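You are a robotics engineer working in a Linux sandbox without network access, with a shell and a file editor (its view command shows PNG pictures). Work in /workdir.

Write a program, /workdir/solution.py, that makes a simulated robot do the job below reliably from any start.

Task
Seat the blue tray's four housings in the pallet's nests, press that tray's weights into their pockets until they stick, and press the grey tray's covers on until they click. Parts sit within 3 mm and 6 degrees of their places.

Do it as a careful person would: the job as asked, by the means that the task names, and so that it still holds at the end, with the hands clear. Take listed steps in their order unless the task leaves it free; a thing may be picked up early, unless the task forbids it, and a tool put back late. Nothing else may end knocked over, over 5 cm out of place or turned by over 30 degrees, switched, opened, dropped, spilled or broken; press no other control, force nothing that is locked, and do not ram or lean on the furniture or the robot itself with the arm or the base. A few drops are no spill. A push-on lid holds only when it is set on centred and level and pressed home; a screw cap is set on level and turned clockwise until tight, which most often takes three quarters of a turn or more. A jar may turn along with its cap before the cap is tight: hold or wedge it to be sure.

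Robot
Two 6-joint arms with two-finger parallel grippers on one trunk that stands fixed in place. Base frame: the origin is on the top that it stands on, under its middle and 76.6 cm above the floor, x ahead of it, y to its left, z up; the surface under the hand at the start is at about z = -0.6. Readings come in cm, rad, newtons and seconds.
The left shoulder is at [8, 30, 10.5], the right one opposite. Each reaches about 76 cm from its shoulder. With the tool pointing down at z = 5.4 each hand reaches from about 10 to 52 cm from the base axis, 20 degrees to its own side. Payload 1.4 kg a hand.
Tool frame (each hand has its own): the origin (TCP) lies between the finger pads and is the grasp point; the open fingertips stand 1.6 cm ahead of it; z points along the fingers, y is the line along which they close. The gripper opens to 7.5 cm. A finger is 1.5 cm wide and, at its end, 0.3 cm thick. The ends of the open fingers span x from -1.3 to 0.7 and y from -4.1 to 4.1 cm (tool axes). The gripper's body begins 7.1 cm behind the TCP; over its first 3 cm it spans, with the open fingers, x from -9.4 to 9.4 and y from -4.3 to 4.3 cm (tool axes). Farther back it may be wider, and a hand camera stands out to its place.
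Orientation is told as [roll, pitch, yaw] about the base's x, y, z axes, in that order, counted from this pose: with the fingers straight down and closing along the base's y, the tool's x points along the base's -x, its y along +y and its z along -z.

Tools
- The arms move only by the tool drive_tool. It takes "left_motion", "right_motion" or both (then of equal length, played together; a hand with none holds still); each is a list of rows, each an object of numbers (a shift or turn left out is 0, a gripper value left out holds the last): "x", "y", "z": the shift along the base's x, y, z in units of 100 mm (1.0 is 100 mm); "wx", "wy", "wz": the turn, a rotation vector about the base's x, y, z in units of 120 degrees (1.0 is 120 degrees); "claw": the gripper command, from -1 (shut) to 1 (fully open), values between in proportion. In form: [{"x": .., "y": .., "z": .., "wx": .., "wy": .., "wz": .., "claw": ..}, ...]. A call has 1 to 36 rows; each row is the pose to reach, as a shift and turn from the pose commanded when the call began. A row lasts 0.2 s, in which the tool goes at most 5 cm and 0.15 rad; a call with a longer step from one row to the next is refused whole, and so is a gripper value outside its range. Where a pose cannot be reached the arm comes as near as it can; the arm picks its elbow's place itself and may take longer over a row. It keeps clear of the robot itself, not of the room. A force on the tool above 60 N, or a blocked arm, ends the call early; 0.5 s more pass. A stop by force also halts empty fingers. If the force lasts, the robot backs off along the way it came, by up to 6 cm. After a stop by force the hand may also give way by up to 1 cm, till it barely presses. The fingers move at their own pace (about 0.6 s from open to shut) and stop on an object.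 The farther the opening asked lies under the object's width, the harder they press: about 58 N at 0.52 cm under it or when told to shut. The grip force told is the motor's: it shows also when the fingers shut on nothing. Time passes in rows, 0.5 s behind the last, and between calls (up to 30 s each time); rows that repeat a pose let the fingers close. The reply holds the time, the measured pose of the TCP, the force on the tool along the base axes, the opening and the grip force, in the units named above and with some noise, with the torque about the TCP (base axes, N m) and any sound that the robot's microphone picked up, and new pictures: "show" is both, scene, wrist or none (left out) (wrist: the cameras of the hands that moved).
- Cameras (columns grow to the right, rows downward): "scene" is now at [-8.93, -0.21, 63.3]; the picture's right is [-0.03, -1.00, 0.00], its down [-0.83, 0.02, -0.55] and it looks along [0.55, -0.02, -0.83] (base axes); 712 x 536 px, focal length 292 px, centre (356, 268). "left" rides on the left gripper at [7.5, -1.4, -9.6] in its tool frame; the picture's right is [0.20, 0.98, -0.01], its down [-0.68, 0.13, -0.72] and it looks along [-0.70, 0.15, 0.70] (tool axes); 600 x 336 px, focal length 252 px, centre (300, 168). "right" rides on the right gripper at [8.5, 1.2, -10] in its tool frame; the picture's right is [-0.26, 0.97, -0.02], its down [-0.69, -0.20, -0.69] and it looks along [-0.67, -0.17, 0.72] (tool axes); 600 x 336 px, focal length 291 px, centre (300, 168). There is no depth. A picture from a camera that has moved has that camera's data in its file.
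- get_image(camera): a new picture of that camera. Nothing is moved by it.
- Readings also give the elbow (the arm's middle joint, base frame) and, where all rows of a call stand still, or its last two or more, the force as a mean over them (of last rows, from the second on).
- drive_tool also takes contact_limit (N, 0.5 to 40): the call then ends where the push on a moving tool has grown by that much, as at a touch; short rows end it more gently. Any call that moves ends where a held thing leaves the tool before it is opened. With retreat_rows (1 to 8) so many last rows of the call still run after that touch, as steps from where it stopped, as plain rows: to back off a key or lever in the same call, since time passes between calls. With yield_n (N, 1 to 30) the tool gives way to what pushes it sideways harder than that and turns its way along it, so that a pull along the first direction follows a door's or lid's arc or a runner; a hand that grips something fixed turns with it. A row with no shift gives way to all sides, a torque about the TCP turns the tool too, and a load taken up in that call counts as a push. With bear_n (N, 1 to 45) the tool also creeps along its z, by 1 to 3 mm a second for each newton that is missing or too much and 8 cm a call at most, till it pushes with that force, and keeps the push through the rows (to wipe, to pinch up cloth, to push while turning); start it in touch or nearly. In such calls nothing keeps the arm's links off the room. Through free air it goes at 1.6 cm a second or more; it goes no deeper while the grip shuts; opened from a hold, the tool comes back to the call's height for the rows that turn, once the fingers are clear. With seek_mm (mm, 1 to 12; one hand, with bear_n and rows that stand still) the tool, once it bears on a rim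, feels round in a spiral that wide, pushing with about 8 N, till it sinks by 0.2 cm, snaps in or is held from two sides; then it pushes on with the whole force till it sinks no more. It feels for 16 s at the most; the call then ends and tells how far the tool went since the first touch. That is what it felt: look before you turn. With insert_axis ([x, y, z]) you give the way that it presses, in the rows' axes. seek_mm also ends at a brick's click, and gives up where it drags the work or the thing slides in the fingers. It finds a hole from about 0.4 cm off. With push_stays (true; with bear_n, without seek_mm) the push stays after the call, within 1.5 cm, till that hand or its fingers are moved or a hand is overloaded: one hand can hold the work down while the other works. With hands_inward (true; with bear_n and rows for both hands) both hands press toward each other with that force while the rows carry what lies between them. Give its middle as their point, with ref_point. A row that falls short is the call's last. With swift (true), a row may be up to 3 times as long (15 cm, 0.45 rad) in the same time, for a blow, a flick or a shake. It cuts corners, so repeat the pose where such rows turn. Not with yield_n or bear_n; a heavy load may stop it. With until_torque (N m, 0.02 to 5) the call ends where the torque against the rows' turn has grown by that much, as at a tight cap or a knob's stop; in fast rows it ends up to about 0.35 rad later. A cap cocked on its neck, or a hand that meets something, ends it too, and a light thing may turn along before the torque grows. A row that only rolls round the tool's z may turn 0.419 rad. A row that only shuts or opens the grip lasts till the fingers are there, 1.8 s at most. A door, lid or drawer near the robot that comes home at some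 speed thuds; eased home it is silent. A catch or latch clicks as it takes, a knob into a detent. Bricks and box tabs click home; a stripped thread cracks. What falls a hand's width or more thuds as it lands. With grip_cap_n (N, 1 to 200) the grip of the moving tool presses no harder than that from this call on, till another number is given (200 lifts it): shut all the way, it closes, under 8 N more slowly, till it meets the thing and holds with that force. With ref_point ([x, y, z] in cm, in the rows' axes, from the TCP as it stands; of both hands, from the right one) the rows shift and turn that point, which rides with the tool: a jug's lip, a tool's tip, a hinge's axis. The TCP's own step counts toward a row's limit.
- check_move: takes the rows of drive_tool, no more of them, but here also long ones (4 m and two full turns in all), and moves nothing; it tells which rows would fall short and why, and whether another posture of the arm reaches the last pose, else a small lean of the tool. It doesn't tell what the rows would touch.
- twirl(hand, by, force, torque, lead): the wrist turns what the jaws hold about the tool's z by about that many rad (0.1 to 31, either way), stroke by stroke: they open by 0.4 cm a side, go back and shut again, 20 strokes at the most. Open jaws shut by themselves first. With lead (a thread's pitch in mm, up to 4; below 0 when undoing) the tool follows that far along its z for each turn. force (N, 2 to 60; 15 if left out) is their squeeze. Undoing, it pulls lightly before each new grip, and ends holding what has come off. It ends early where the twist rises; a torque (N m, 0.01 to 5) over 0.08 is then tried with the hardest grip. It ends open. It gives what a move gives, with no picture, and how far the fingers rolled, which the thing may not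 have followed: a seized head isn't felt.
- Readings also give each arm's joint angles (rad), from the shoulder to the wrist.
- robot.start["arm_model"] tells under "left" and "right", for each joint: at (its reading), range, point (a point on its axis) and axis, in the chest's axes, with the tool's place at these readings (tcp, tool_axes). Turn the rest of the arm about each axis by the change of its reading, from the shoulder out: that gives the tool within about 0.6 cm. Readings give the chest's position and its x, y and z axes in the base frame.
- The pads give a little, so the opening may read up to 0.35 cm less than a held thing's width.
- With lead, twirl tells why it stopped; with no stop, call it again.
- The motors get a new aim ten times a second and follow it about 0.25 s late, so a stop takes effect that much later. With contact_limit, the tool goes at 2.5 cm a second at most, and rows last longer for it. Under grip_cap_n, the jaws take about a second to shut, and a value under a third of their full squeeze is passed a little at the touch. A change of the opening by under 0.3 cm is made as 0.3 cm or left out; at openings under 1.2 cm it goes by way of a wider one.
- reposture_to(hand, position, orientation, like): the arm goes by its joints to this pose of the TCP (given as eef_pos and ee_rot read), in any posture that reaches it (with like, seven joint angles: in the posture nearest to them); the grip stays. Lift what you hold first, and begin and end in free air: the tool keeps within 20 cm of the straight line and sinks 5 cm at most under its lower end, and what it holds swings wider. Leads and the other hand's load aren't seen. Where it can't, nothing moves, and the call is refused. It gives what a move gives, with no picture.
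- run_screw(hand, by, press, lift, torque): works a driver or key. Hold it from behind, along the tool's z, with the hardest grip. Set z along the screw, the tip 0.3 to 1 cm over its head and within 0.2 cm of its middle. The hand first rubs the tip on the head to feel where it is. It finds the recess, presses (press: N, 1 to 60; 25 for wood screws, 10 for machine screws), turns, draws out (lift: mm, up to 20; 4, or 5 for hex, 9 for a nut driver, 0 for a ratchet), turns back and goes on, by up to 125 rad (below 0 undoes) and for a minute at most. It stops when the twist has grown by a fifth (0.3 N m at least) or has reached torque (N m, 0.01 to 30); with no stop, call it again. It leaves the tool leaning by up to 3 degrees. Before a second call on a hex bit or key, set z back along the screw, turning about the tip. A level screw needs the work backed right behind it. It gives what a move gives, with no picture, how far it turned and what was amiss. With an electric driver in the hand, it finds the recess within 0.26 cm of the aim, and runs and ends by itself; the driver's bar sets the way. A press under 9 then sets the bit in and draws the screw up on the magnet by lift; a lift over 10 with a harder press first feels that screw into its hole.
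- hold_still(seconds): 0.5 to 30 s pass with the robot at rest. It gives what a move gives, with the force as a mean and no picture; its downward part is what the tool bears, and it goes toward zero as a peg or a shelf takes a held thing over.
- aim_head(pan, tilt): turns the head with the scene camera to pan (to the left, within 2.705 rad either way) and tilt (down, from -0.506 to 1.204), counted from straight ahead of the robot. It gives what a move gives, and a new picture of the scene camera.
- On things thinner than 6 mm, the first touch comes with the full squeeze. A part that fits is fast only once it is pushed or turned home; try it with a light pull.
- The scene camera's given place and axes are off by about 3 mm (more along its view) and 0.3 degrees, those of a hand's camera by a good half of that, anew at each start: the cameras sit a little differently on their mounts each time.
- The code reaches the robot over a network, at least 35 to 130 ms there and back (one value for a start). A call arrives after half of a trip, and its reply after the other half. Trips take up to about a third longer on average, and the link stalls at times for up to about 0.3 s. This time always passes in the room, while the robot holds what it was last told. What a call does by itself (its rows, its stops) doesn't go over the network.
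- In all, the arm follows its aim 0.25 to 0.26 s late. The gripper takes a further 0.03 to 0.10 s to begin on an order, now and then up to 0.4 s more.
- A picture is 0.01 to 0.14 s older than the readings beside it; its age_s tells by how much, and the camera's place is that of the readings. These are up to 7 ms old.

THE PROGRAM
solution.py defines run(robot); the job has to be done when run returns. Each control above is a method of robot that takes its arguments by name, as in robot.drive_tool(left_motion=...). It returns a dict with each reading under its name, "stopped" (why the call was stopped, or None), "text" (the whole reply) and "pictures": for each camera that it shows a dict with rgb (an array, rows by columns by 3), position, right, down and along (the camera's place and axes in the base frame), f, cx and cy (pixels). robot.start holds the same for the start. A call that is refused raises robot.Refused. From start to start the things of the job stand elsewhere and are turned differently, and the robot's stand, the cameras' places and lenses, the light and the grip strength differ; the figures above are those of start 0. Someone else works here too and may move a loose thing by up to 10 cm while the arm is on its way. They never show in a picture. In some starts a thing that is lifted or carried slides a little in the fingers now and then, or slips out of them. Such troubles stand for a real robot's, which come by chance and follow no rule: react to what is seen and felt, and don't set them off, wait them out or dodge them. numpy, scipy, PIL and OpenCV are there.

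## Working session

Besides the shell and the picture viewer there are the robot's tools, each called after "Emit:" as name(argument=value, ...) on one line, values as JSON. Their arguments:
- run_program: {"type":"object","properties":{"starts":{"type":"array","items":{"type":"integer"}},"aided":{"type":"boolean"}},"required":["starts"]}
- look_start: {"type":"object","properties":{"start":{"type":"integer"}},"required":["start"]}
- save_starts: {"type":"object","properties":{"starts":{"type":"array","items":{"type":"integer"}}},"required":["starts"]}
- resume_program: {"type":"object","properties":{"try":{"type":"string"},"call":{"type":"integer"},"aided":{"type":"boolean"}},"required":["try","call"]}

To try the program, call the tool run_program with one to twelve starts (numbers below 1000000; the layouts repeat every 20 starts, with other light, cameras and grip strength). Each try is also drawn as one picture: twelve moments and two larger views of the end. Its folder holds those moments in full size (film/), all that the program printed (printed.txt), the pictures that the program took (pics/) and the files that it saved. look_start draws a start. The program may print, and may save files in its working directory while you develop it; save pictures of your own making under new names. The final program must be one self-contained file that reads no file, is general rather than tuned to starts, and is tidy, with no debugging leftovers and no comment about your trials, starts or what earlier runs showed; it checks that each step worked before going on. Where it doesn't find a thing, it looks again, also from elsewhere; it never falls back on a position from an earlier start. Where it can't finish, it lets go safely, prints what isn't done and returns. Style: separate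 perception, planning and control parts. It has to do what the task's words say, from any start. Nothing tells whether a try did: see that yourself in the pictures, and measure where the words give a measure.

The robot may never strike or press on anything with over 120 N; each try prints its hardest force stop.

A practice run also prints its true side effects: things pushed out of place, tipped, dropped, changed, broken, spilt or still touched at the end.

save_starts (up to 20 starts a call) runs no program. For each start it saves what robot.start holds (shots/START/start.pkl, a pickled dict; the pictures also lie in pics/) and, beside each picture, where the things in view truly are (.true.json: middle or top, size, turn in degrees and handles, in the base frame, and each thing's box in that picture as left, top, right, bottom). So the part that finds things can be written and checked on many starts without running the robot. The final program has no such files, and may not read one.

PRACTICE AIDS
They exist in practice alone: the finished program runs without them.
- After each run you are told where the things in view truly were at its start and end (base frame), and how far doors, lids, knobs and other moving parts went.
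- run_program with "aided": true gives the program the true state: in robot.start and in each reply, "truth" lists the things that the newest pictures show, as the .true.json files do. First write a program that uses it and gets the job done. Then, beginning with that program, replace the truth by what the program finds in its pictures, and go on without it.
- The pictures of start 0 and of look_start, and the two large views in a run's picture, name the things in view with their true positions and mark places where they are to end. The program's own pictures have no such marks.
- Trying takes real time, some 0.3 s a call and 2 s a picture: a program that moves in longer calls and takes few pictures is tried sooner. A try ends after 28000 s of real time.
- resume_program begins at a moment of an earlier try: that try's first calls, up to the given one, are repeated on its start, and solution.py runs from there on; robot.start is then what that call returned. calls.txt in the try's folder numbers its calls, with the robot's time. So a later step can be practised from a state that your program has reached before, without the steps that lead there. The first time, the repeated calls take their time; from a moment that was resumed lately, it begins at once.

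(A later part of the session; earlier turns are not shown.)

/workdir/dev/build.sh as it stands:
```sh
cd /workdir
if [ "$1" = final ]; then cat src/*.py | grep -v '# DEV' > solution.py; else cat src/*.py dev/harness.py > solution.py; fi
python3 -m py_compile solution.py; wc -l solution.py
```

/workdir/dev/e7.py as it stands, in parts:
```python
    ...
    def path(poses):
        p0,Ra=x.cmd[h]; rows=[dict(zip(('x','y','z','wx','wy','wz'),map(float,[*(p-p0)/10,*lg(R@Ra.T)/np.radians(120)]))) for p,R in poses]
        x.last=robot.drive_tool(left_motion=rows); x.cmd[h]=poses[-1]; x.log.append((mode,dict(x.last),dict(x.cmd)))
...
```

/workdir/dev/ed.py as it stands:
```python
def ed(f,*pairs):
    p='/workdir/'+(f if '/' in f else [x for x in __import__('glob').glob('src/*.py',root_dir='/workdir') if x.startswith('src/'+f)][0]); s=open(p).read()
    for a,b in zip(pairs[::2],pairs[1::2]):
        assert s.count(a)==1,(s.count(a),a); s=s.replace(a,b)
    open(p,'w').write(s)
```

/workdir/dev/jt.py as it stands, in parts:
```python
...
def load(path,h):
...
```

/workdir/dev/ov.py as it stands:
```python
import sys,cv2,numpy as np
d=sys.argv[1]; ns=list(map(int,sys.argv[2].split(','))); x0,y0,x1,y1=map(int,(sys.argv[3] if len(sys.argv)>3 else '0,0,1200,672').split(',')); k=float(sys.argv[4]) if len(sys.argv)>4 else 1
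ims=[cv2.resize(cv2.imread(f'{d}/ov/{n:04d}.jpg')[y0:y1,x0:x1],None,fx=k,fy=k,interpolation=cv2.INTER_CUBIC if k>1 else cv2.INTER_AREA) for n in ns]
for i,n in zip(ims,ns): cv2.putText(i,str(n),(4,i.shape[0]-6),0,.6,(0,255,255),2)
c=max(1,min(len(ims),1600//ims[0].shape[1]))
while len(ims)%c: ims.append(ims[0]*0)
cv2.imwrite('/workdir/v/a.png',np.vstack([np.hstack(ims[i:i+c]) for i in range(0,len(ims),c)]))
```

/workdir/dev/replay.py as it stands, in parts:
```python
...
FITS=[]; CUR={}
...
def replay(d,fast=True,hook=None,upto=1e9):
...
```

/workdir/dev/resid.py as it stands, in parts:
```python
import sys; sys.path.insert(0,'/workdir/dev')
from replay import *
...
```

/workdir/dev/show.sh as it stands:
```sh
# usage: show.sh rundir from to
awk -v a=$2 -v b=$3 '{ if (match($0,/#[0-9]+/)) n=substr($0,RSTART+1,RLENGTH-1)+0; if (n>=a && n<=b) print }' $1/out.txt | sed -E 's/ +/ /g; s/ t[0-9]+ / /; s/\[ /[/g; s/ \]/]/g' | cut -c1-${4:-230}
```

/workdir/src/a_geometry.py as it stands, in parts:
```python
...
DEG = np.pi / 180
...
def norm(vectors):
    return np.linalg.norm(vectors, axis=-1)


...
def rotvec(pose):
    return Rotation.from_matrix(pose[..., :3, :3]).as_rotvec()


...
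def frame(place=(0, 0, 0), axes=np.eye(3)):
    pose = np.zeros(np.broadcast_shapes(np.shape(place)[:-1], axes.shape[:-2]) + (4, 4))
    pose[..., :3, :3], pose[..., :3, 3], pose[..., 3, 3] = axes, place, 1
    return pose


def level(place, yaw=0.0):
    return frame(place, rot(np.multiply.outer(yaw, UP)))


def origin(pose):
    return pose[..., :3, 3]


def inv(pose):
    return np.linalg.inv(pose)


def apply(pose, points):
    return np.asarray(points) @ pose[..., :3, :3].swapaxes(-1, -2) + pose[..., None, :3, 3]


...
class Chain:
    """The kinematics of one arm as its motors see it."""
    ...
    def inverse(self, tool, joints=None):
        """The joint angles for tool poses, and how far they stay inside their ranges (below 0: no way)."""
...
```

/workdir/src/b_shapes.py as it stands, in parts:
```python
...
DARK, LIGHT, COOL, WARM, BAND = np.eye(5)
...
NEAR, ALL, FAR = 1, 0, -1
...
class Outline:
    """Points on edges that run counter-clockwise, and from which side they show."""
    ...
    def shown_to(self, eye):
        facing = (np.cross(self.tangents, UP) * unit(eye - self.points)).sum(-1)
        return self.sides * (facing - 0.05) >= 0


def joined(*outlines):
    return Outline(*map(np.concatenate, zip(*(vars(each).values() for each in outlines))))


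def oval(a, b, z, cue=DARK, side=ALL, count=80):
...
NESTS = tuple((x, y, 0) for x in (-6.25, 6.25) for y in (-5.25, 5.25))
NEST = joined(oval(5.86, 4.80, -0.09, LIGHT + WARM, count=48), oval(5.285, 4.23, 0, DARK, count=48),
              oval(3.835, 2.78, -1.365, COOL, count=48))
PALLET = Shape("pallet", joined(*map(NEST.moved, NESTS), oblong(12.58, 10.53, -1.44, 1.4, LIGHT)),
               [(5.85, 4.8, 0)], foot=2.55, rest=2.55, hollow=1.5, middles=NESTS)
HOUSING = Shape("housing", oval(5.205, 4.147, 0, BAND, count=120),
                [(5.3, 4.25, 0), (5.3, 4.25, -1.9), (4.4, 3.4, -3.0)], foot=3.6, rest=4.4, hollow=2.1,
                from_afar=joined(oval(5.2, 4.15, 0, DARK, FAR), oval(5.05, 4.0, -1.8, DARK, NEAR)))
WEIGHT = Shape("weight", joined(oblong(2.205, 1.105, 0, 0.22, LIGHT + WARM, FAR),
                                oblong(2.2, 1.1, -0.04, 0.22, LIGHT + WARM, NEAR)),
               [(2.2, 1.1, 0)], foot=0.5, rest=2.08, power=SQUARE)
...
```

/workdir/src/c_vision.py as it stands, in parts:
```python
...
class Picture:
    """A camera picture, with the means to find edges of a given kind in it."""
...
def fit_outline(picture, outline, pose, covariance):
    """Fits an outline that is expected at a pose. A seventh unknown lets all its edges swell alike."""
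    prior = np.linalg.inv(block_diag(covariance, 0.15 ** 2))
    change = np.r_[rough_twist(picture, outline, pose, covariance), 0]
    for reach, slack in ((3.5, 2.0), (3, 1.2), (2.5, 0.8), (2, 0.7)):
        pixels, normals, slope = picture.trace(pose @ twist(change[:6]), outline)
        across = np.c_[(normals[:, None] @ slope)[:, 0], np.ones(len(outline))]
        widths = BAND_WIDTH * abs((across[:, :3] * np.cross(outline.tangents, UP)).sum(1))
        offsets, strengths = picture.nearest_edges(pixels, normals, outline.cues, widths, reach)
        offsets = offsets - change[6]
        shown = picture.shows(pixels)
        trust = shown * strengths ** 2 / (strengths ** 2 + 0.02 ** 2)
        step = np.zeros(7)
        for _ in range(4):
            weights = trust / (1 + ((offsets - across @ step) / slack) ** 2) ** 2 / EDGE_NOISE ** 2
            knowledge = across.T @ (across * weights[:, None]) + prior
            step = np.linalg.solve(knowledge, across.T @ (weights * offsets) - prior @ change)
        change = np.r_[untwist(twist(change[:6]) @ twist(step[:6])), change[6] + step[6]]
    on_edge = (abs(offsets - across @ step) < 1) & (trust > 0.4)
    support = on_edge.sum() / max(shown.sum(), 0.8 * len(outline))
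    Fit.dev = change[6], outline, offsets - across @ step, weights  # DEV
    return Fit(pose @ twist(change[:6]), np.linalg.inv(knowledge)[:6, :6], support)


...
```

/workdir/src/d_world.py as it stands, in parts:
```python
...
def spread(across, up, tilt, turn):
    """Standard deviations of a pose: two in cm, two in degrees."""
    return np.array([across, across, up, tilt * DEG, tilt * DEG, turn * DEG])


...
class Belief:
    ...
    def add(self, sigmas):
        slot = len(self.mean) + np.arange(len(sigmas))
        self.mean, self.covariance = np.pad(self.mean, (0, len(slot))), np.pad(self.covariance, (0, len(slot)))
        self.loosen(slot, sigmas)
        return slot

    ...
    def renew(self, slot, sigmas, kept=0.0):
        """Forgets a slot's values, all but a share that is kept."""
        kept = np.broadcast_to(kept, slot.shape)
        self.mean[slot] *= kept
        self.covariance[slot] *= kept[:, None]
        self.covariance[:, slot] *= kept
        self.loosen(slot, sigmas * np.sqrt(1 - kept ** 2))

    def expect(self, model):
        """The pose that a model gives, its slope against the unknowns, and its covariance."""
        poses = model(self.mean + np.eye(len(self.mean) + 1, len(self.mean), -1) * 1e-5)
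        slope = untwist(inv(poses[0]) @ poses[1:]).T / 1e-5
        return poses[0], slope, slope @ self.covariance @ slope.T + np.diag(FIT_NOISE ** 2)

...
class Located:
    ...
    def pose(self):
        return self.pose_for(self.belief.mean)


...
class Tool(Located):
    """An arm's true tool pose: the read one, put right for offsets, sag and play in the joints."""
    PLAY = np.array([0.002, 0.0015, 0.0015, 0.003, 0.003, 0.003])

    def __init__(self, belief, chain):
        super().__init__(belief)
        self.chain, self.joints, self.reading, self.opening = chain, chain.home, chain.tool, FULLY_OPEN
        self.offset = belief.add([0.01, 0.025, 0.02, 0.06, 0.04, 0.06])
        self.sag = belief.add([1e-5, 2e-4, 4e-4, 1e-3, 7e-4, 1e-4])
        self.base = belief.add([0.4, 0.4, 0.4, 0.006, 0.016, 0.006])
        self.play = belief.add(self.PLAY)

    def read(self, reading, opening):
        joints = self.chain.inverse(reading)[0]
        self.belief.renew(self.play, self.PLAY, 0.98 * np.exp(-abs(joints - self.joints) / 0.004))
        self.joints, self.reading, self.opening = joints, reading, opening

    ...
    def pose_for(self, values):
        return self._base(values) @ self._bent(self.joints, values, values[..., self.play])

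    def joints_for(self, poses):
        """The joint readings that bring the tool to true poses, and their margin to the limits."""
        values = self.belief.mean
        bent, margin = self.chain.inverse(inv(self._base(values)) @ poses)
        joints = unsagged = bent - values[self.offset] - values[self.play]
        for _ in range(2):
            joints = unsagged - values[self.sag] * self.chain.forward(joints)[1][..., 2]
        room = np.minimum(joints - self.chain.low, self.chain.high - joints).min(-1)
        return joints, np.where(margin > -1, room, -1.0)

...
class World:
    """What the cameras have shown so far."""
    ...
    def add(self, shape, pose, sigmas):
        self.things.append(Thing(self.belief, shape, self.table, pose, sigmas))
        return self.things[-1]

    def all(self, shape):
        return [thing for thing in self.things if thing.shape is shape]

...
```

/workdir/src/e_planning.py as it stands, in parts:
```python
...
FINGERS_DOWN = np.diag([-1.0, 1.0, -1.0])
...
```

```bash
cd /workdir && sh dev/show.sh runs/015_start14 96 125 250 | grep -v '^>'; sh dev/show.sh runs/015_start10 312 335 150 | grep -i 'grip\|pop\|rise\|err'
```

```text
 #96 g.pick.travel l13 [53.19 27.11 7.85] e [-0.13 -0.18 0.07] F [-4 1 -1] o 3.08
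 #97 LOOK W7:60/0.02/7 W6:60/0.17/14 W5:60/0.15/0 W8:60/0.63/31 W7~:60/1.00/7 W6~:60/1.00/8 W5~:60/1.00/5 W8~:60/1.00/3
 W5 err [0.59 0.57 0.02] yaw 1.2 tilt 0.9/0 W6 err [0.94 0.8 -0.13] yaw 1.2 tilt 0.3/0 W7 err [0.69 0.73 0.06] yaw 1.9 tilt 1.4/0
 #98 pick.settle.steer l5 [54.13 28.37 5.13] e [-0.18 0.08 0.13] F [1 -1 1] o 3.08
 #99 LOOK W6:60/1.00/12 W7:60/1.00/1 W8:60/1.00/2 W5:53/1.00/0
 W5 err [0.76 0.76 0.] yaw 1.2 tilt 0.8/0 W6 err [1.16 0.94 -0.15] yaw 1.4 tilt 0.1/0 W7 err [0.85 0.91 0.07] yaw 2.1 tilt 1.2/0
 #100 pick.settle.steer l2 [54.67 28.61 5.] e [0.18 0.05 0.02] F [-7 -1 -2] o 3.08
 #101 pick.settle.steer l2 [54.56 28.41 4.9] e [0.15 0.01 -0.06] F [-5 0 0] o 3.08
 #102 pick.settle.steer l2 [54.18 28.4 3.66] e [-0.23 0.03 -0.28] F [-1 -2 -1] o 3.08
 #103 pick.settle.steer l2 [54.62 28.42 4.13] e [0.25 0.05 0.19] F [-7 0 -2] o 3.08
 #104 pick.settle.steer l2 [54.17 28.36 3.69] e [-0.2 -0. -0.25] F [6 0 1] o 3.08
 #105 pick.settle.steer l2 [54.2 28.38 3.71] e [-0.17 0.02 -0.23] F [6 -1 0] o 3.08
 #106 pick.settle.steer l2 [54.59 28.38 4.07] e [0.22 0.02 0.13] F [-2 0 -2] o 3.08
 #107 pick.settle.steer l2 [54.21 28.41 3.76] e [-0.16 0.05 -0.18] F [8 -2 1] o 3.08
 #108 pick.settle.steer l2 [54.63 28.29 4.24] e [0.26 -0.07 0.3] F [-4 0 -1] o 3.08
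 #109 g.pick.grip l3 [54.43 28.3 4.12] e [0.06 -0.06 0.18] F [4 0 2] o 0.0
PRINT Setback: the weight isn't held.
 #110 g.fit_all.grip l3 [54.35 28.3 4.11] e [-0.02 -0.06 0.17] F [7 0 3] o 1.01
 #111 use.park.travel l24 [17.48 54.93 15.11] e [-0.08 0.25 0.01] F [1 3 1] o 1.01
 #112 LOOK P0:196/0.87/0 C9:128/0.95/0 C11:128/0.94/0 C12:128/0.91/0 C10:128/0.92/0 H1:73/0.89/0 H4:73/0.63/0 H3:77/0.81/0 H2:76/0.78/0 W6:60/0.15/0 W7:60/1.00/5 W5:60/0.13/0 W8:60/0.25/7 W6~:60/0.98/8 W5~:60/1.00/5 W8~:60/1.00/3
 #113 g.pick.travel l18 [53.65 27.47 7.72] e [0.15 -0.14 0.02] F [-5 0 -2] o 3.08
 #114 LOOK W7:60/0.46/22 W6:60/0.20/14 W5:60/0.17/0 W8:60/0.18/2 W7~:60/1.00/11 W6~:60/1.00/10 W5~:60/1.00/6 W8~:60/1.00/4
 W6 err [1.33 1.07 -0.27] yaw 1.6 tilt 0.4/0 W7 err [0.93 1.04 0.08] yaw 1.6 tilt 1.6/0
 #115 pick.settle.steer l5 [54.27 28.86 5.14] e [-0.28 -0.1 0.06] F [2 0 2] o 3.08
 #116 LOOK W7:60/1.00/1 W6:60/1.00/2 W8:60/1.00/1 W5:49/1.00/0
 W5 err [1. 1.01 -0.1] yaw 1.2 tilt 0.5/0 W7 err [1.01 1.09 0.06] yaw 1.5 tilt 1.2/0
 #117 pick.settle.steer l3 [54.55 29.08 4.25] e [-0.02 0.14 0.26] F [0 0 2] o 3.08
 #118 pick.settle.steer l2 [54.5 28.99 3.87] e [-0.02 0.11 -0.08] F [2 -1 2] o 3.08
 #119 g.pick.grip l3 [54.53 28.98 3.87] e [0.01 0.1 -0.08] F [-4 0 1] o 2.07
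 #120 pick.rise.steer l3 [54.64 28.96 5.51] e [0.12 -0.01 0.14] F [-5 0 -1] o 2.07
 #121 LOOK W7:25/0.71/0 W5:60/1.00/1 W6:60/1.00/0 W8:60/1.00/0
 W5 err [1.05 1.01 -0.11] yaw 1.1 tilt 0.4/0 W7 err [1.07 1.03 -0.03] yaw 1.0 tilt 0.9/1 inhand [0.01 0.04 0. -0.79 0.05 0.39]
 #122 g.bring.travel l17 [38.27 -3.63 9.36] e [-0.04 -0.12 0.3] F [-4 3 -2] o 2.07
 #123 LOOK W7:26/1.00/0 H2:120/0.76/5 H3:90/0.63/12 C12:116/0.99/21 P0:64/0.66/8 W6:48/0.12/0 W6~:48/0.94/7
 H3 err [-0.05 -0.15 0.04] yaw 0.8 tilt 0.6/0 W7 err [-0.17 -0.22 0.31] yaw -0.5 tilt 1.9/3 inhand [0.01 0.05 -0.01 -1.03 -0.2 0.51]
 #124 bring.settle.steer l5 [37.61 -3.19 5.56] e [-0.37 0.21 -0.07] F [4 -4 5] o 2.07
 #125 bring.settle.steer l2 [38.04 -3.49 5.71] e [0. -0.01 0.] F [-4 4 -1] o 2.07
 #312 pick.rise.steer r3 [40.69 -4.07 7.83] e [0.03 -0. -0.2] F [-2 -2 -2] o 2.15
 H2 err [-0.08 0.03 -1.21] yaw 3.7 tilt 1.7/0 W7 err [-0.06 0.05 -1.28] yaw 4.7 tilt 1.5/0 C9 err [0.11 -0.08 0.07] yaw -0.6 tilt 1.4/1 inhand [-0.05 
 H2 err [-0.09 -0.2 -3.75] yaw 6.3 tilt 8.7/1 W7 err [-0.07 -0.18 -3.83] yaw 7.3 tilt 9.0/1 C9 err [0.12 -0.01 0.14] yaw -0.4 tilt 1.7/1 inhand [-0.05
 H2 err [0.11 -0.21 -0.75] yaw 4.3 tilt 8.7/7 W7 err [0.13 -0.19 -0.72] yaw 5.3 tilt 9.0/7 C9 err [0.05 -0.07 0.05] yaw -0.2 tilt 8.4/8 inhand [-0.05 
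 H2 err [0.12 -0.22 -0.75] yaw 4.2 tilt 8.7/7 W7 err [0.14 -0.21 -0.72] yaw 5.2 tilt 9.0/7 C9 err [0.05 -0.04 0.05] yaw -0.1 tilt 8.3/8 inhand [-0.05 
 H2 err [0.13 -0.04 -0.75] yaw 4.2 tilt 8.7/7 W7 err [0.14 -0.02 -0.82] yaw 5.2 tilt 9.0/7 C9 err [0.06 0.02 0.06] yaw -0.2 tilt 8.2/8 inhand [-0.04 0
 #334 g.let_go.grip r3 [40.34 -4.17 6.87] e [0.01 0.08 -0.01] F [1 1 0] o 3.14 heard: pop
 #335 let_go.rise.steer r3 [40.53 -4.13 8.29] e [0.19 0.06 -0.08] F [-2 -3 -2] o 3.14
```

```bash
cd /workdir && python3 - <<'E'
import sys; sys.path.insert(0,'dev')
from ed import ed
ed('b','''NEST = joined(oval(5.86, 4.80, -0.09, LIGHT + WARM, count=48), oval(5.285, 4.23, 0, DARK, count=48),
              oval(3.835, 2.78, -1.365, COOL, count=48))''','''NEST = joined(oval(5.82, 4.76, -0.03, LIGHT + WARM, FAR, 48), oval(5.82, 4.76, -0.15, LIGHT + WARM, NEAR, 48),
              oval(5.285, 4.23, 0, DARK, count=48), oval(3.845, 2.79, -1.365, COOL, count=48))''','5.205, 4.147','5.222, 4.164')
ed('c','covariance, 0.15 ** 2','covariance, 0.35 ** 2')
ed('d','''    PLAY = np.array([0.002, 0.0015, 0.0015, 0.003, 0.003, 0.003])
''','''    PLAY = np.array([0.002, 0.0015, 0.0015, 0.003, 0.003, 0.003])
    WARP = np.array([0.003, 0.003, 0.004, 0.005, 0.005, 0.005])        # what else changes with the posture
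''','''        self.play = belief.add(self.PLAY)
''','''        self.play, self.warp = belief.add(self.PLAY), belief.add(self.WARP)
''','''        self.joints, self.reading, self.opening = joints''','''        self.belief.renew(self.warp, self.WARP, np.exp(-(norm(joints - self.joints) / 0.6) ** 2))
        self.joints, self.reading, self.opening = joints''','values, values[..., self.play])','values, values[..., self.play] + values[..., self.warp])','- values[self.play]','- values[self.play] - values[self.warp]')
ed('dev/harness.py','-67)','-79)')
E
cat > dev/innov.py <<'E'
import sys; sys.path.insert(0,'/workdir/dev')
from replay import *
ob=World.observe; B={}
def observe(W,cam,*a):
    if cam.parent: B['p']=cam.parent.pose; B['c']=W.belief.expect(cam.parent.pose_for)[2]; B['i']=len(FITS)
    return ob(W,cam,*a)
World.observe=observe
def hook(n,J,cam,seen,r):
    if not cam.parent: return
    t=cam.parent; d=origin(t.pose)-origin(B['p']); m=J.world.belief.mean; F=FITS[B['i']:]
    if norm(d)>.15 or any(f['sup']<.6 or f['surp']>20 for f in F) or n<17: print(n,CUR['cam'][0],'jump',d,'true-read',origin(t.pose)-origin(t.reading),*[f"{f['t'].shape.name[0]}{f['npts']}/{f['sup']:.1f}/{f['surp']:.0f}" for f in F if f is F[0] or f['sup']<.6 or f['surp']>20])
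J,res=replay(sys.argv[1],hook=hook,upto=int(sys.argv[2])); m=J.world.belief.mean
for t in J.world.tools.values(): print('off',m[t.offset]/DEG,'sag',m[t.sag]*1e4,'base',m[t.base][:3],m[t.base][3:]/DEG)
for x in res: print('  ',*x)
E
export OMP_NUM_THREADS=1; python3 dev/innov.py runs/015_start14 125 > /tmp/r1 & SUB='[0.4, 0.4, 0.4, 0.006, 0.016, 0.006]|[1.2, 1.2, 1.2, 0.02, 0.02, 0.02]' python3 dev/innov.py runs/015_start14 125 > /tmp/r2; wait; cat /tmp/r1 /tmp/r2
```

```text
5 r jump [-0.51  0.46 -0.17] true-read [-0.51  0.46 -0.17] p408/1.0/2
7 r jump [ 0.15 -0.13 -0.06] true-read [-0.39  0.19 -0.18] p385/1.0/1
9 r jump [-0.1   0.04 -0.1 ] true-read [-0.37  0.53 -0.36] p351/1.0/1
12 l jump [ 0.53  1.31 -0.12] true-read [ 0.53  1.31 -0.12] p492/1.0/3
14 l jump [ 0.05  0.19 -0.11] true-read [ 0.6   1.53 -0.43] p458/1.0/1
16 l jump [-0.02  0.1  -0.09] true-read [ 0.56  1.81 -0.53] p481/1.0/1
26 l jump [-0.18  0.08  0.08] true-read [ 0.26  1.42 -0.5 ] h88/0.8/2
29 l jump [ 0.2   0.12 -0.09] true-read [ 0.48  1.58 -0.63] h87/0.7/3
35 l jump [0.06 0.07 0.08] true-read [ 0.47  1.58 -0.56] p195/0.9/1 h107/0.5/7
37 l jump [-0.19 -0.13 -0.08] true-read [-0.09  0.38 -0.28] p276/1.0/3 h90/0.7/21
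46 l jump [-0.11 -0.23  0.01] true-read [ 1.03  1.81 -0.54] h77/0.7/11
49 l jump [ 0.12  0.07 -0.11] true-read [ 1.15  1.97 -0.71] h77/0.7/8
70 l jump [0.07 0.15 0.02] true-read [ 0.13  1.1  -0.56] h91/0.8/1
76 l jump [ 0.08  0.07 -0.1 ] true-read [ 0.18  1.08 -0.67] h107/0.9/7 h75/0.4/0
97 l jump [-0.7  -0.75 -0.01] true-read [-0.81 -0.67 -0.75] w60/0.6/19 w60/0.4/13 w60/0.8/23
99 l jump [-0.24 -0.43  0.03] true-read [-0.88 -1.   -0.67] w60/0.2/6
114 l jump [-0.47 -0.62 -0.45] true-read [-0.68 -0.66 -1.11] w60/0.6/30 w60/0.3/15 w60/0.4/11 w60/1.0/21
116 l jump [-0.32 -0.3   0.16] true-read [-0.92 -0.91 -0.86] w60/1.0/2 w60/0.2/2
121 l jump [-0.5  -0.23  0.26] true-read [-1.3  -1.02 -0.64] w25/0.7/1 w60/0.8/23
123 l jump [ 0.22 -0.1   0.03] true-read [ 0.54  1.68 -0.77] w25/1.0/0
off [-0.2  -0.32 -0.26  6.62 -0.98  1.46] sag [  0.    -2.44  -1.48 -18.06  -8.85  -0.02] base [-0.04 -0.34  0.  ] [ 0.06 -0.32  0.09]
off [ 0.17  0.01 -0.17 -1.43  0.93  2.93] sag [ 0.   -0.05  0.27 -0.78  0.28 -0.  ] base [-0.1  -0.05 -0.09] [-0.07 -0.29  0.06]
5 r jump [-0.53  0.47 -0.24] true-read [-0.53  0.47 -0.24] p408/1.0/1
7 r jump [ 0.18 -0.14 -0.06] true-read [-0.4   0.18 -0.26] p386/1.0/1
9 r jump [-0.1   0.07 -0.1 ] true-read [-0.37  0.52 -0.45] p351/1.0/1
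12 l jump [ 0.54  1.3  -0.22] true-read [ 0.54  1.3  -0.22] p492/1.0/2
14 l jump [ 0.05  0.19 -0.11] true-read [ 0.6   1.52 -0.54] p459/1.0/1
16 l jump [-0.02  0.1  -0.09] true-read [ 0.56  1.79 -0.64] p481/1.0/1
18 l jump [-0.01 -0.09 -0.17] true-read [ 0.06 -0.09 -0.5 ] h120/0.8/2
26 l jump [-0.19  0.09  0.08] true-read [ 0.27  1.41 -0.6 ] h88/1.0/8
29 l jump [ 0.2   0.12 -0.09] true-read [ 0.49  1.57 -0.73] h87/1.0/7
35 l jump [0.06 0.07 0.08] true-read [ 0.48  1.56 -0.66] p195/0.9/2 h107/0.6/10
37 l jump [-0.25 -0.13 -0.05] true-read [-0.13  0.37 -0.34] p277/1.0/3 h90/0.4/8
39 l jump [0.05 0.07 0.05] true-read [-0.08  0.46 -0.29] p258/1.0/3 h58/0.5/11
44 l jump [ 0.12 -0.04 -0.11] true-read [ 0.01  0.41 -0.39] h77/1.0/1 h70/0.7/24
46 l jump [-0.1  -0.22  0.  ] true-read [ 1.04  1.79 -0.63] h77/1.0/0
49 l jump [ 0.12  0.07 -0.11] true-read [ 1.16  1.95 -0.8 ] h76/1.0/9
70 l jump [0.08 0.15 0.02] true-read [ 0.13  1.08 -0.66] h90/0.8/1
76 l jump [ 0.08  0.07 -0.1 ] true-read [ 0.18  1.06 -0.78] h107/0.9/7 h74/0.4/1
97 l jump [-0.69 -0.77 -0.01] true-read [-0.82 -0.7  -0.85] w60/0.6/20 w60/0.8/50 w60/0.8/22
99 l jump [-0.23 -0.44  0.04] true-read [-0.89 -1.04 -0.76] w60/0.2/6
114 l jump [-0.47 -0.64 -0.45] true-read [-0.69 -0.7  -1.18] w60/0.6/29 w60/0.3/15 w60/0.4/11 w60/1.0/21
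116 l jump [-0.32 -0.3   0.18] true-read [-0.94 -0.95 -0.92] w60/1.0/2 w60/0.3/2
121 l jump [-0.5  -0.23  0.26] true-read [-1.31 -1.06 -0.7 ] w25/0.7/1 w60/0.8/23
123 l jump [ 0.22 -0.09  0.04] true-read [ 0.54  1.65 -0.81] w25/1.0/0
off [-0.04 -0.35 -0.24  6.6  -0.98  1.45] sag [  0.    -2.32  -1.48 -17.99  -9.02  -0.03] base [-0.07 -0.38 -0.05] [ 0.07 -0.25  0.27]
off [ 0.06 -0.12 -0.14 -1.41  0.87  2.96] sag [ 0.    0.06  0.28 -0.58  0.33 -0.  ] base [-0.07 -0.05 -0.09] [-0.21 -0.25  0.23]
```

```bash
cd /workdir && python3 dev/ov.py runs/015_start14 97,99,121,37 200,0,1000,560
```

```text
(no output)
```

View /workdir/v/a.png

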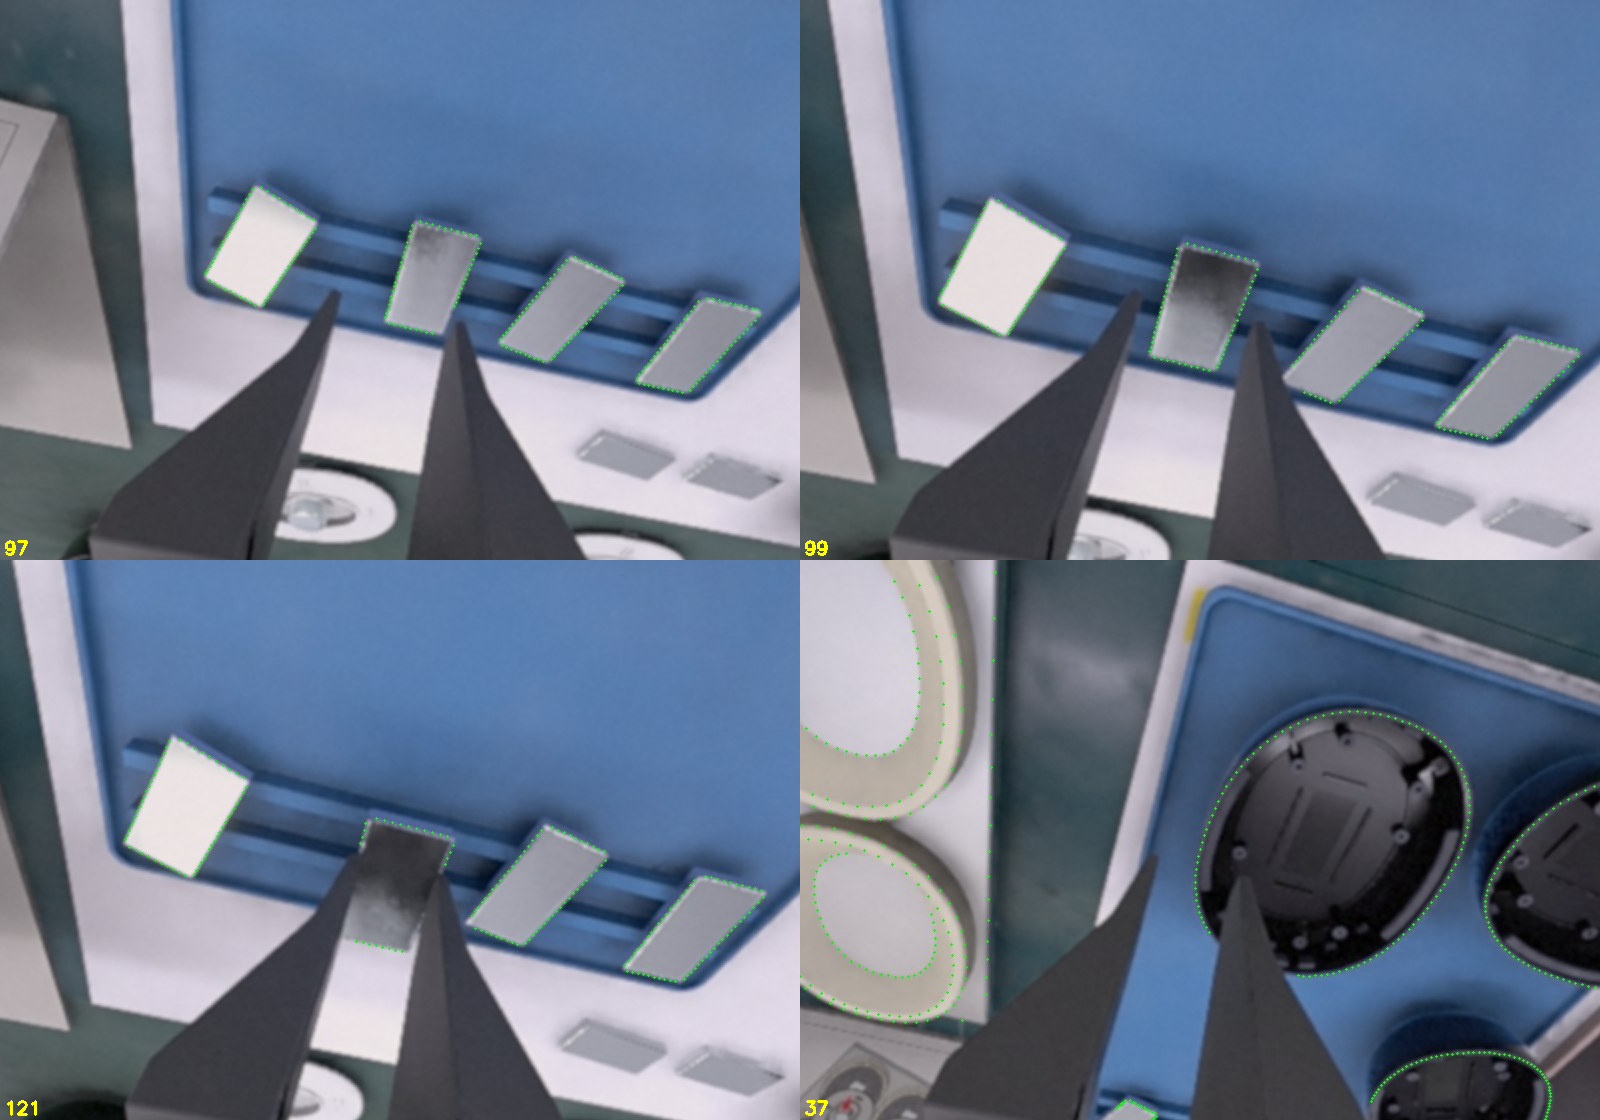

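```bash
cd /workdir && cat > /tmp/a.py <<'E'
import sys; sys.path.insert(0,'/workdir/dev')
from replay import *
L=pickle.load(open('runs/015_start14/log.pkl','rb')); ch=Chain(L[0][2],'left')
np.set_printoptions(precision=3)
for n,(nm,kw,r) in enumerate(L[:240]):
    if 'left_eef_pos' in r: last=r
    if nm=='get_image' and 'left' in r['pictures'] and (n<20 or n>90):
        d=r['pictures']['left']; cam=Picture(d).told; rd=frame(last['left_eef_pos'],Rotation.from_euler('xyz',last['left_ee_rot']).as_matrix()@FINGERS_DOWN)
        q=ch.inverse(rd)[0]
        if rd[0,3]>50 or n<20: print(n,origin(rd),q,np.array(last['left_joint angles'])[ch.JOINTS]-q,origin(inv(rd)@cam))
print([t for t in L[97][2]['truth'] if 'ballast' in t['name']][:2])
E
python3 /tmp/a.py; grep -A1 'LOOK W' runs/015_start14/out.txt | grep err | cut -c1-170 | sed -n 6,40p
```

```text
12 [31.41  5.42 13.78] [0.764 0.474 1.179 1.455 1.562 0.008] [ 0.     0.001 -0.001  0.001 -0.    -0.001] [  8.076  -1.06  -10.073]
14 [30.07  2.57 11.03] [0.77  0.393 1.403 1.251 1.575 0.751] [-0.     0.001 -0.002  0.002 -0.001 -0.002] [  8.077  -1.065 -10.071]
16 [32.35  4.58 11.16] [ 0.849  0.399  1.39   1.255  1.576 -0.718] [ 0.001 -0.001  0.001  0.     0.    -0.001] [  8.076  -1.023 -10.062]
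18 [43.81 29.86  9.67] [ 0.036  0.48   1.328  1.223  1.582 -0.235] [ 0.001 -0.002  0.002 -0.     0.001  0.001] [  8.114  -1.071 -10.052]
97 [53.19 27.11  7.85] [ 0.08   0.826  0.833  1.263  1.609 -0.06 ] [-0.     0.001 -0.004  0.002 -0.     0.001] [  8.078  -1.055 -10.052]
99 [54.13 28.37  5.13] [ 0.052  0.896  0.815  1.231  1.605 -0.062] [-0.001 -0.001 -0.002  0.001  0.001 -0.001] [  8.08   -1.042 -10.065]
114 [53.65 27.47  7.72] [ 0.073  0.878  0.745  1.313  1.609 -0.066] [ 0.     0.     0.    -0.001 -0.     0.   ] [  8.076  -1.07  -10.073]
116 [54.27 28.86  5.14] [ 0.043  0.911  0.786  1.249  1.608 -0.077] [ 0.001 -0.002  0.003 -0.003 -0.001  0.   ] [  8.077  -1.068 -10.033]
121 [54.64 28.96  5.51] [ 0.038  0.927  0.743  1.268  1.599 -0.08 ] [-0.    -0.002  0.001 -0.001  0.001 -0.   ] [  8.102  -1.069 -10.078]
145 [53.25 21.7   7.14] [0.11  0.859 0.805 1.368 1.629 1.171] [ 0.     0.001 -0.     0.    -0.001 -0.   ] [  8.091  -1.105 -10.067]
148 [54.65 22.24  4.9 ] [0.094 0.896 0.83  1.287 1.623 1.172] [-0.001 -0.001  0.003 -0.001 -0.    -0.003] [  8.079  -1.043 -10.065]
154 [54.72 22.03  5.49] [0.093 0.899 0.803 1.306 1.61  1.17 ] [ 0.001 -0.002  0.005 -0.004  0.001  0.001] [  8.114  -1.029 -10.05 ]
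197 [55.13 33.58  7.3 ] [-0.042  0.993  0.548  1.397  1.57  -0.349] [ 0.    -0.002  0.004 -0.002 -0.001  0.   ] [  8.085  -1.095 -10.057]
202 [55.49 33.87  4.89] [-0.048  0.965  0.699  1.268  1.57  -0.35 ] [ 0.001  0.     0.001 -0.001  0.001 -0.001] [  8.078  -1.068 -10.036]
207 [55.93 33.98  5.92] [-0.049  0.991  0.609  1.317  1.571 -0.35 ] [ 0.     0.    -0.002  0.001  0.     0.001] [  8.092  -1.098 -10.092]
233 [55.77 39.58  7.99] [-0.172  0.894  0.712  1.221  1.561 -0.255] [ 0.001 -0.     0.    -0.001 -0.002 -0.   ] [  8.09   -1.055 -10.052]
238 [55.81 39.36  5.19] [-0.169  0.869  0.87   1.09   1.554 -0.258] [ 0.    -0.003  0.004 -0.004 -0.001  0.001] [  8.099  -1.081 -10.046]
[{'name': 'ballast weight', 'centre': [53.1, 21.6, 1.6], 'size': [4.4, 2.2, 0.5], 'yaw': 152.0, 'tilt': 0, 'foot_top_z': [1.4, 1.9]}, {'name': 'ballast weight', 'centre': [53.4, 27.5, 1.6], 'size': [4.4, 2.2, 0.5], 'yaw': 173.0, 'tilt': 0, 'foot_top_z': [1.4, 1.9]}]
       H3 err [-0.05 -0.15  0.04] yaw 0.8 tilt 0.6/0 W7 err [-0.17 -0.22  0.31] yaw -0.5 tilt 1.9/3 inhand [ 0.01  0.05 -0.01 -1.03 -0.2   0.51]
       H3 err [-0.08 -0.15  0.05] yaw 0.8 tilt 0.6/0 W7 err [-0.13 -0.17  0.32] yaw 0.5 tilt 0.6/1 inhand [ 0.04  0.06 -0.   -1.04 -0.2   0.43]
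       H3 err [-0.09 -0.14  0.06] yaw 1.9 tilt 0.7/0 W7 err [-0.11 -0.12  0.31] yaw 0.5 tilt 0.6/4 inhand [ 0.03  0.05 -0.   -1.11 -0.41  0.41]
       W6 err [ 1.28  0.9  -0.08] yaw 1.5 tilt 1.7/0
       W6 err [ 1.3   0.9  -0.04] yaw 1.6 tilt 1.2/0
       W6 err [ 1.19  0.97 -0.22] yaw -0.2 tilt 3.0/1 inhand [ 0.   -0.2  -0.06  1.23  1.69 -1.8 ]
       H1 err [ 0.08 -0.14  0.02] yaw -0.7 tilt 0.6/0 W6 err [ 0.29 -0.09  0.06] yaw -0.3 tilt 1.2/3 inhand [ 0.01 -0.13 -0.01  1.67  0.24 -0.74]
       H1 err [ 0.07 -0.13  0.04] yaw -0.5 tilt 0.5/0 W6 err [ 0.34 -0.12  0.09] yaw 0.4 tilt 0.2/2 inhand [ 0.   -0.12  0.01  1.33  0.51 -0.51]
       H1 err [-0.1  -0.12  0.07] yaw 1.9 tilt 2.0/0 W6 err [-0.06 -0.19  0.2 ] yaw 0.9 tilt 2.7/3 inhand [ 0.08 -0.02  0.   -0.11 -0.93  0.59]
       H1 err [-0.08 -0.13  0.06] yaw 1.8 tilt 2.0/0 W6 err [-0.07 -0.12  0.19] yaw 0.7 tilt 1.0/1 inhand [ 0.06 -0.01  0.05 -0.5  -1.06  0.78]
       H1 err [-0.11 -0.13  0.06] yaw 1.6 tilt 2.1/0 W6 err [-0.09 -0.13  0.19] yaw 0.7 tilt 1.9/2 inhand [ 0.06 -0.    0.06 -0.63 -1.09  0.82]
       W5 err [1.52 1.35 0.02] yaw 1.4 tilt 0.3/0 W8 err [ 1.33  1.36 -0.04] yaw 2.3 tilt 1.2/0
       W5 err [1.34 1.36 0.05] yaw 1.5 tilt 0.4/0 W8 err [ 1.18  1.36 -0.04] yaw 2.3 tilt 0.5/0
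       W5 err [ 1.32  1.36 -0.12] yaw 1.5 tilt 1.1/1 inhand [ 0.05  0.04  0.07  0.14  0.98 -0.1 ] W8 err [ 1.18  1.33 -0.04] yaw 2.4 tilt 0.4/0
       H4 err [-0.06 -0.08  0.05] yaw -0.5 tilt 0.2/0 W5 err [-0.13 -0.2   0.21] yaw -0.1 tilt 0.6/1 inhand [ 0.05  0.09  0.1   0.46  0.11 -0.14]
       H4 err [-0.03 -0.09  0.06] yaw -0.3 tilt 0.1/0 W5 err [-0.16 -0.08  0.21] yaw 0.4 tilt 0.7/1 inhand [ 0.07  0.09  0.11  0.52 -0.08  0.01]
       W8 err [ 1.12  1.24 -0.  ] yaw 2.3 tilt 0.2/0
       W8 err [1.03 1.16 0.  ] yaw 2.2 tilt 0.2/0
       W8 err [ 0.97  0.86 -0.1 ] yaw 1.6 tilt 6.7/0 inhand [-0.21 -0.05 -0.03  0.32 -6.49  0.41]
       H2 err [ 0.02 -0.12  0.12] yaw 2.5 tilt 2.0/1 W8 err [ 0.1  -0.07  0.23] yaw 0.6 tilt 1.9/7 inhand [-0.26 -0.07 -0.    0.55 -6.45  0.63]
       H2 err [-0.05 -0.12  0.12] yaw 2.6 tilt 1.9/1 W8 err [ 0.18 -0.12  0.26] yaw 0.9 tilt 2.2/7 inhand [-0.28 -0.07  0.01  0.58 -6.49  0.71]
       H2 err [-0.   -0.12  0.12] yaw 2.4 tilt 1.9/1 W8 err [ 0.02 -0.05  0.31] yaw 1.0 tilt 1.8/7 inhand [-0.28 -0.08  0.03  0.52 -6.46  0.68]
       H2 err [-0.01 -0.11  0.13] yaw 2.3 tilt 1.9/1 W8 err [ 0.07 -0.08  0.33] yaw 0.9 tilt 2.1/7 inhand [-0.29 -0.08  0.04  0.58 -6.35  0.75]
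       H2 err [-0.01 -0.1   0.13] yaw 2.2 tilt 1.9/1 W8 err [ 0.06 -0.12  0.36] yaw 0.9 tilt 2.0/7 inhand [-0.3  -0.08  0.04  0.49 -6.37  0.69]
```

```bash
cd /workdir && cat > /tmp/a.py <<'E'
import sys; sys.path.insert(0,'/workdir/dev')
from replay import *
def hook(n,J,cam,seen,r):
    if n in(18,97,99,114,116) or (n>16 and n<60 and cam.parent.pose[1,3]>20 and not any(t.parent is cam.parent for t in J.world.things)):
        S,nm,dz=(WEIGHT,'ballast',.25) if n>90 else (HOUSING,'speaker',1.8)
        O=[]; T=[t for t in r['truth'] if nm in t['name'] and t['centre'][1]>15]; c=frame(np.mean([t['centre'] for t in T],0))
        for t in T:
            P=inv(c)@level(np.add(t['centre'],[0,0,dz+.03]),t['yaw']*DEG); o=S.outline; o=o[o.shown_to(origin(inv(c@P)@cam.pose))]; O.append(Outline(apply(P,o.points),o.tangents@P[:3,:3].T,o.cues,o.sides))
        o=joined(*O); f=fit_outline(cam.picture,o,inv(cam.pose)@c,np.diag(spread(.5,.4,2,2)**2)); f=fit_outline(cam.picture,o,f.pose,np.diag(spread(.2,.2,2,2)**2))
        tool=c@inv(f.pose)@inv(inv(cam.parent.pose)@cam.pose); t=cam.parent
        print(n,round(f.support,2),origin(t.reading),'direct',origin(tool)-origin(t.reading),rotvec(tool@inv(t.reading))/DEG,'ekf',origin(t.pose)-origin(t.reading),rotvec(t.pose@inv(t.reading))/DEG)
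    if n in(3,16,57,95,97):
        print('  weights',*[origin(t.pose) for t in J.world.all(WEIGHT)])
replay('runs/015_start14',hook=hook,upto=117)
E
python3 /tmp/a.py
```

```text
  weights [54.   32.26  1.54] [53.09 21.53  1.54] [53.35 27.47  1.54] [54.72 37.72  1.54]
  weights [54.06 32.26  1.81] [53.1  21.56  1.81] [53.41 27.5   1.81] [54.76 37.74  1.81]
18 0.5 [43.81 29.86  9.67] direct [-0.06 -0.07 -0.1 ] [-0.47  6.34  3.02] ekf [ 0.03 -0.07 -0.4 ] [-0.93  6.28  1.67]
20 0.47 [43.97 29.55  7.02] direct [-0.1   0.05 -0.08] [-0.83  5.51  3.07] ekf [ 0.03 -0.01 -0.39] [-0.91  6.12  1.7 ]
37 0.83 [29.98 22.74  9.4 ] direct [ 0.05  0.48 -0.33] [1.05 5.81 1.63] ekf [-0.09  0.38 -0.28] [0.46 5.81 1.52]
39 0.91 [30.31 22.79  6.81] direct [ 0.02  0.62 -0.18] [0.78 5.59 1.58] ekf [-0.03  0.47 -0.23] [0.48 5.65 1.74]
  weights [53.98 32.24  1.77] [53.06 21.54  1.75] [53.42 27.51  1.74] [54.66 37.59  1.78]
59 0.55 [42.19 42.68  9.51] direct [-0.07 -0.89 -0.25] [-2.83  4.13  1.24] ekf [ 0.11 -1.   -0.37] [-3.31  5.42  2.05]
  weights [53.95 32.18  1.81] [53.07 21.54  1.77] [53.39 27.49  1.76] [54.68 37.6   1.79]
97 1.0 [53.19 27.11  7.85] direct [-1.28 -0.71 -0.5 ] [-0.81  6.74  0.35] ekf [-0.81 -0.67 -0.75] [-1.23  7.75  1.56]
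  weights [54.02 32.23  1.81] [53.07 21.55  1.78] [53.37 27.56  1.76] [54.71 37.58  1.79]
99 0.93 [54.13 28.37  5.13] direct [-1.42 -1.03 -0.51] [-0.82  6.67 -0.02] ekf [-0.88 -1.   -0.67] [-1.66  7.9   1.64]
114 0.99 [53.65 27.47  7.72] direct [-1.53 -1.09 -0.53] [-0.88  6.89 -0.  ] ekf [-0.68 -0.66 -1.11] [-1.46  7.94  1.37]
116 0.94 [54.27 28.86  5.14] direct [-1.48 -1.12 -0.54] [-0.9   6.72 -0.02] ekf [-0.92 -0.91 -0.86] [-1.42  8.16  1.22]
```

```bash
cd /workdir && python3 - <<'E'
import pickle,numpy as np
B=pickle.load(open('dev/ba14.pkl','rb')); print(type(B),len(B)); 
def sh(x,d=0):
    if isinstance(x,dict): return {k:sh(v) for k,v in list(x.items())[:8]}
    if isinstance(x,(list,tuple)): return [len(x)]+[sh(v) for v in x[:(1 if len(x)>9 else 9)]]
    return getattr(x,'shape',x)
print(sh(B))
E
grep -l 'ba{' dev/*.py; ls runs/015_start14/film
```

```text
<class 'tuple'> 2
[2, [13, [2, 'pallet', (4, 4)]], [65, [2, (4, 4), (6, 6)]]]
dev/cal_arm.py
dev/cal_ba.py
00_0s.png
01_35s.png
02_71s.png
03_117s.png
04_158s.png
05_228s.png
06_315s.png
07_446s.png
08_581s.png
09_714s.png
10_835s.png
11_966s.png
```

```bash
cd /workdir && cat > /tmp/a.py <<'E'
import sys; sys.path.insert(0,'/workdir/dev')
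from replay import *
O,C=pickle.load(open('dev/ba14.pkl','rb')); L=pickle.load(open('runs/011_start14/log.pkl','rb'))
V=[(c,x[1]['pictures'][c]) for x in L for c in (x[1].get('pictures') or {})]
print(len(V))
for P,_ in C:
    c,d=min(V,key=lambda v:norm(origin(P)-v[1]['position'])+10*norm(P[:3,0]-v[1]['right'])); told=Picture(d).told
    if c=='left' and told[1,3]>12:
        st=L[0][1]; a=inv(Picture(st['pictures']['left']).told)@frame(st['left_eef_pos'],Rotation.from_euler('xyz',st['left_ee_rot']).as_matrix()@FINGERS_DOWN)
        print(origin(told@a),origin(P@a)-origin(told@a),rotvec(P@inv(told))/DEG)
E
python3 /tmp/a.py
```

```text
69
[28.94 38.64 10.88] [-0.39 -0.3  -0.  ] [-1.39  3.79  1.41]
[42.34 25.   10.02] [0.01 0.16 0.02] [-0.19  5.44  1.78]
[29.   39.36 10.85] [ 0.8  -1.56 -0.38] [-3.99  4.4   1.27]
[30.56 26.4   8.47] [-0.11  0.52  0.17] [0.6  4.88 1.8 ]
[31.31 27.22  9.7 ] [-0.38 -0.12 -0.91] [-0.73  5.83  0.86]
[30.58 37.41  9.28] [-0.36 -0.84  0.23] [-2.12  3.41  1.24]
[44.69 37.89  9.4 ] [ 0.37 -0.73 -0.38] [-3.38  5.45  1.6 ]
[54.79 37.23  8.25] [-0.78 -0.9  -0.9 ] [-2.61  5.92  0.91]
[54.4  31.51  7.83] [-0.52 -0.81 -0.54] [-1.96  6.29  0.96]
[52.5  28.7   7.54] [-0.64  0.27 -1.23] [-1.1   6.46  1.39]
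[55.57 37.83  9.46] [-0.72 -1.38 -0.86] [-2.16  6.14  0.2 ]
[53.99 31.57  7.85] [-0.71 -0.62 -0.88] [-1.21  6.17  0.87]
[53.68 27.48  8.6 ] [-0.95  0.55 -0.85] [0.05 6.48 1.15]
[39.08  9.01  6.52] [ 0.07  1.9  -0.16] [2.54 5.48 1.81]
[39.48  8.53  6.16] [-0.3   1.35  0.37] [2.51 5.58 1.55]
[28.02  9.13  8.06] [0.53 2.17 0.21] [3.62 4.97 2.01]
[27.12  9.68  6.43] [0.73 2.23 0.53] [4.13 4.23 1.88]
[39.98  9.07  8.56] [ 0.03  1.92 -0.25] [2.67 5.64 1.72]
```

View /workdir/runs/015_start14/film/04_158s.png

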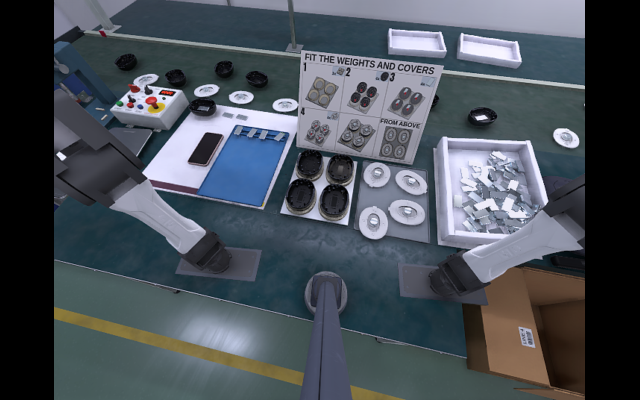

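```bash
cd /workdir && cat dev/cal_arm.py; grep -n 'cams\b\|views\|pickle' dev/cal_ba.py | head -12
```

```text
exec(open('/workdir/dev/cal.py').read())
M=pickle.load(open('dev/finger.pkl','rb'))[1]; out={}
for s in (1,7,10,14):
    L=pickle.load(open(f'runs/011_start{s}/log.pkl','rb')); C=iter(pickle.load(open(f'dev/ba{s}.pkl','rb'))[1])
    for i,(tag,r,c) in enumerate(L):
        for h,d in r.get('pictures',{}).items():
            if h=='scene' or i<3: continue
            cam,H=next(C); K=xlib.Kin(L[0][1],h); tool=tool_of(r,h); told=Picture(d).told; true=cam@twist(M[s,h])@inv(told)@tool
            q=K.ik(tool[:3,3],tool[:3,:3],xlib.joints(r,h)); qt=K.ik(true[:3,3],true[:3,:3],q); p=tool_of(L[i-1][1],h); qp=K.ik(p[:3,3],p[:3,:3],xlib.joints(L[i-1][1],h))
            pp,RR,P,A=K.fk(q,True)
            Cq=np.linalg.inv(H); Jc=np.r_[cam[:3,:3].T@np.cross(A,cam[:3,3]-P).T,cam[:3,:3].T@A.T]; Ji=np.linalg.inv(Jc)
            out.setdefault((s,h),[]).append(dict(tag=tag,q=q,dq=qt-q,mv=q-qp,sd=np.sqrt(np.diag(Ji@Cq@Ji.T)),tool=tool,true=true,P=P,A=A,cam=cam,H=H,told=told))
pickle.dump(out,open('dev/arm.pkl','wb'))
np.set_printoptions(precision=1)
for k,V in out.items():
    g=lambda n:np.array([v[n] for v in V]); dq=g('dq')*1e3; print(k,'mean',np.median(dq,0),'sd',dq.std(0),'meas',np.median(g('sd'),0)*1e3)
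    R=[]
    for j in range(6):
        A=np.c_[np.ones(len(V)),np.tanh(g('mv')[:,j]/.005),g('q')[:,j]-g('q')[:,j].mean()]; w=1/np.hypot(g('sd')[:,j]*1e3,1); c=np.linalg.lstsq(A*w[:,None],dq[:,j]*w,rcond=None)[0]; R.append([c[1],c[2],1.48*np.median(abs(dq[:,j]-A@c))])
    R=np.array(R).T; print('    play',R[0],'gain',R[1],'res',R[2])
4:    O,V=load(s); _,C=pickle.load(open(f'dev/cams{s}.pkl','rb'))
41:    pickle.dump((O,[(v['cam'],v['H']) for v in V]),open(f'dev/ba{s}.pkl','wb'))
```

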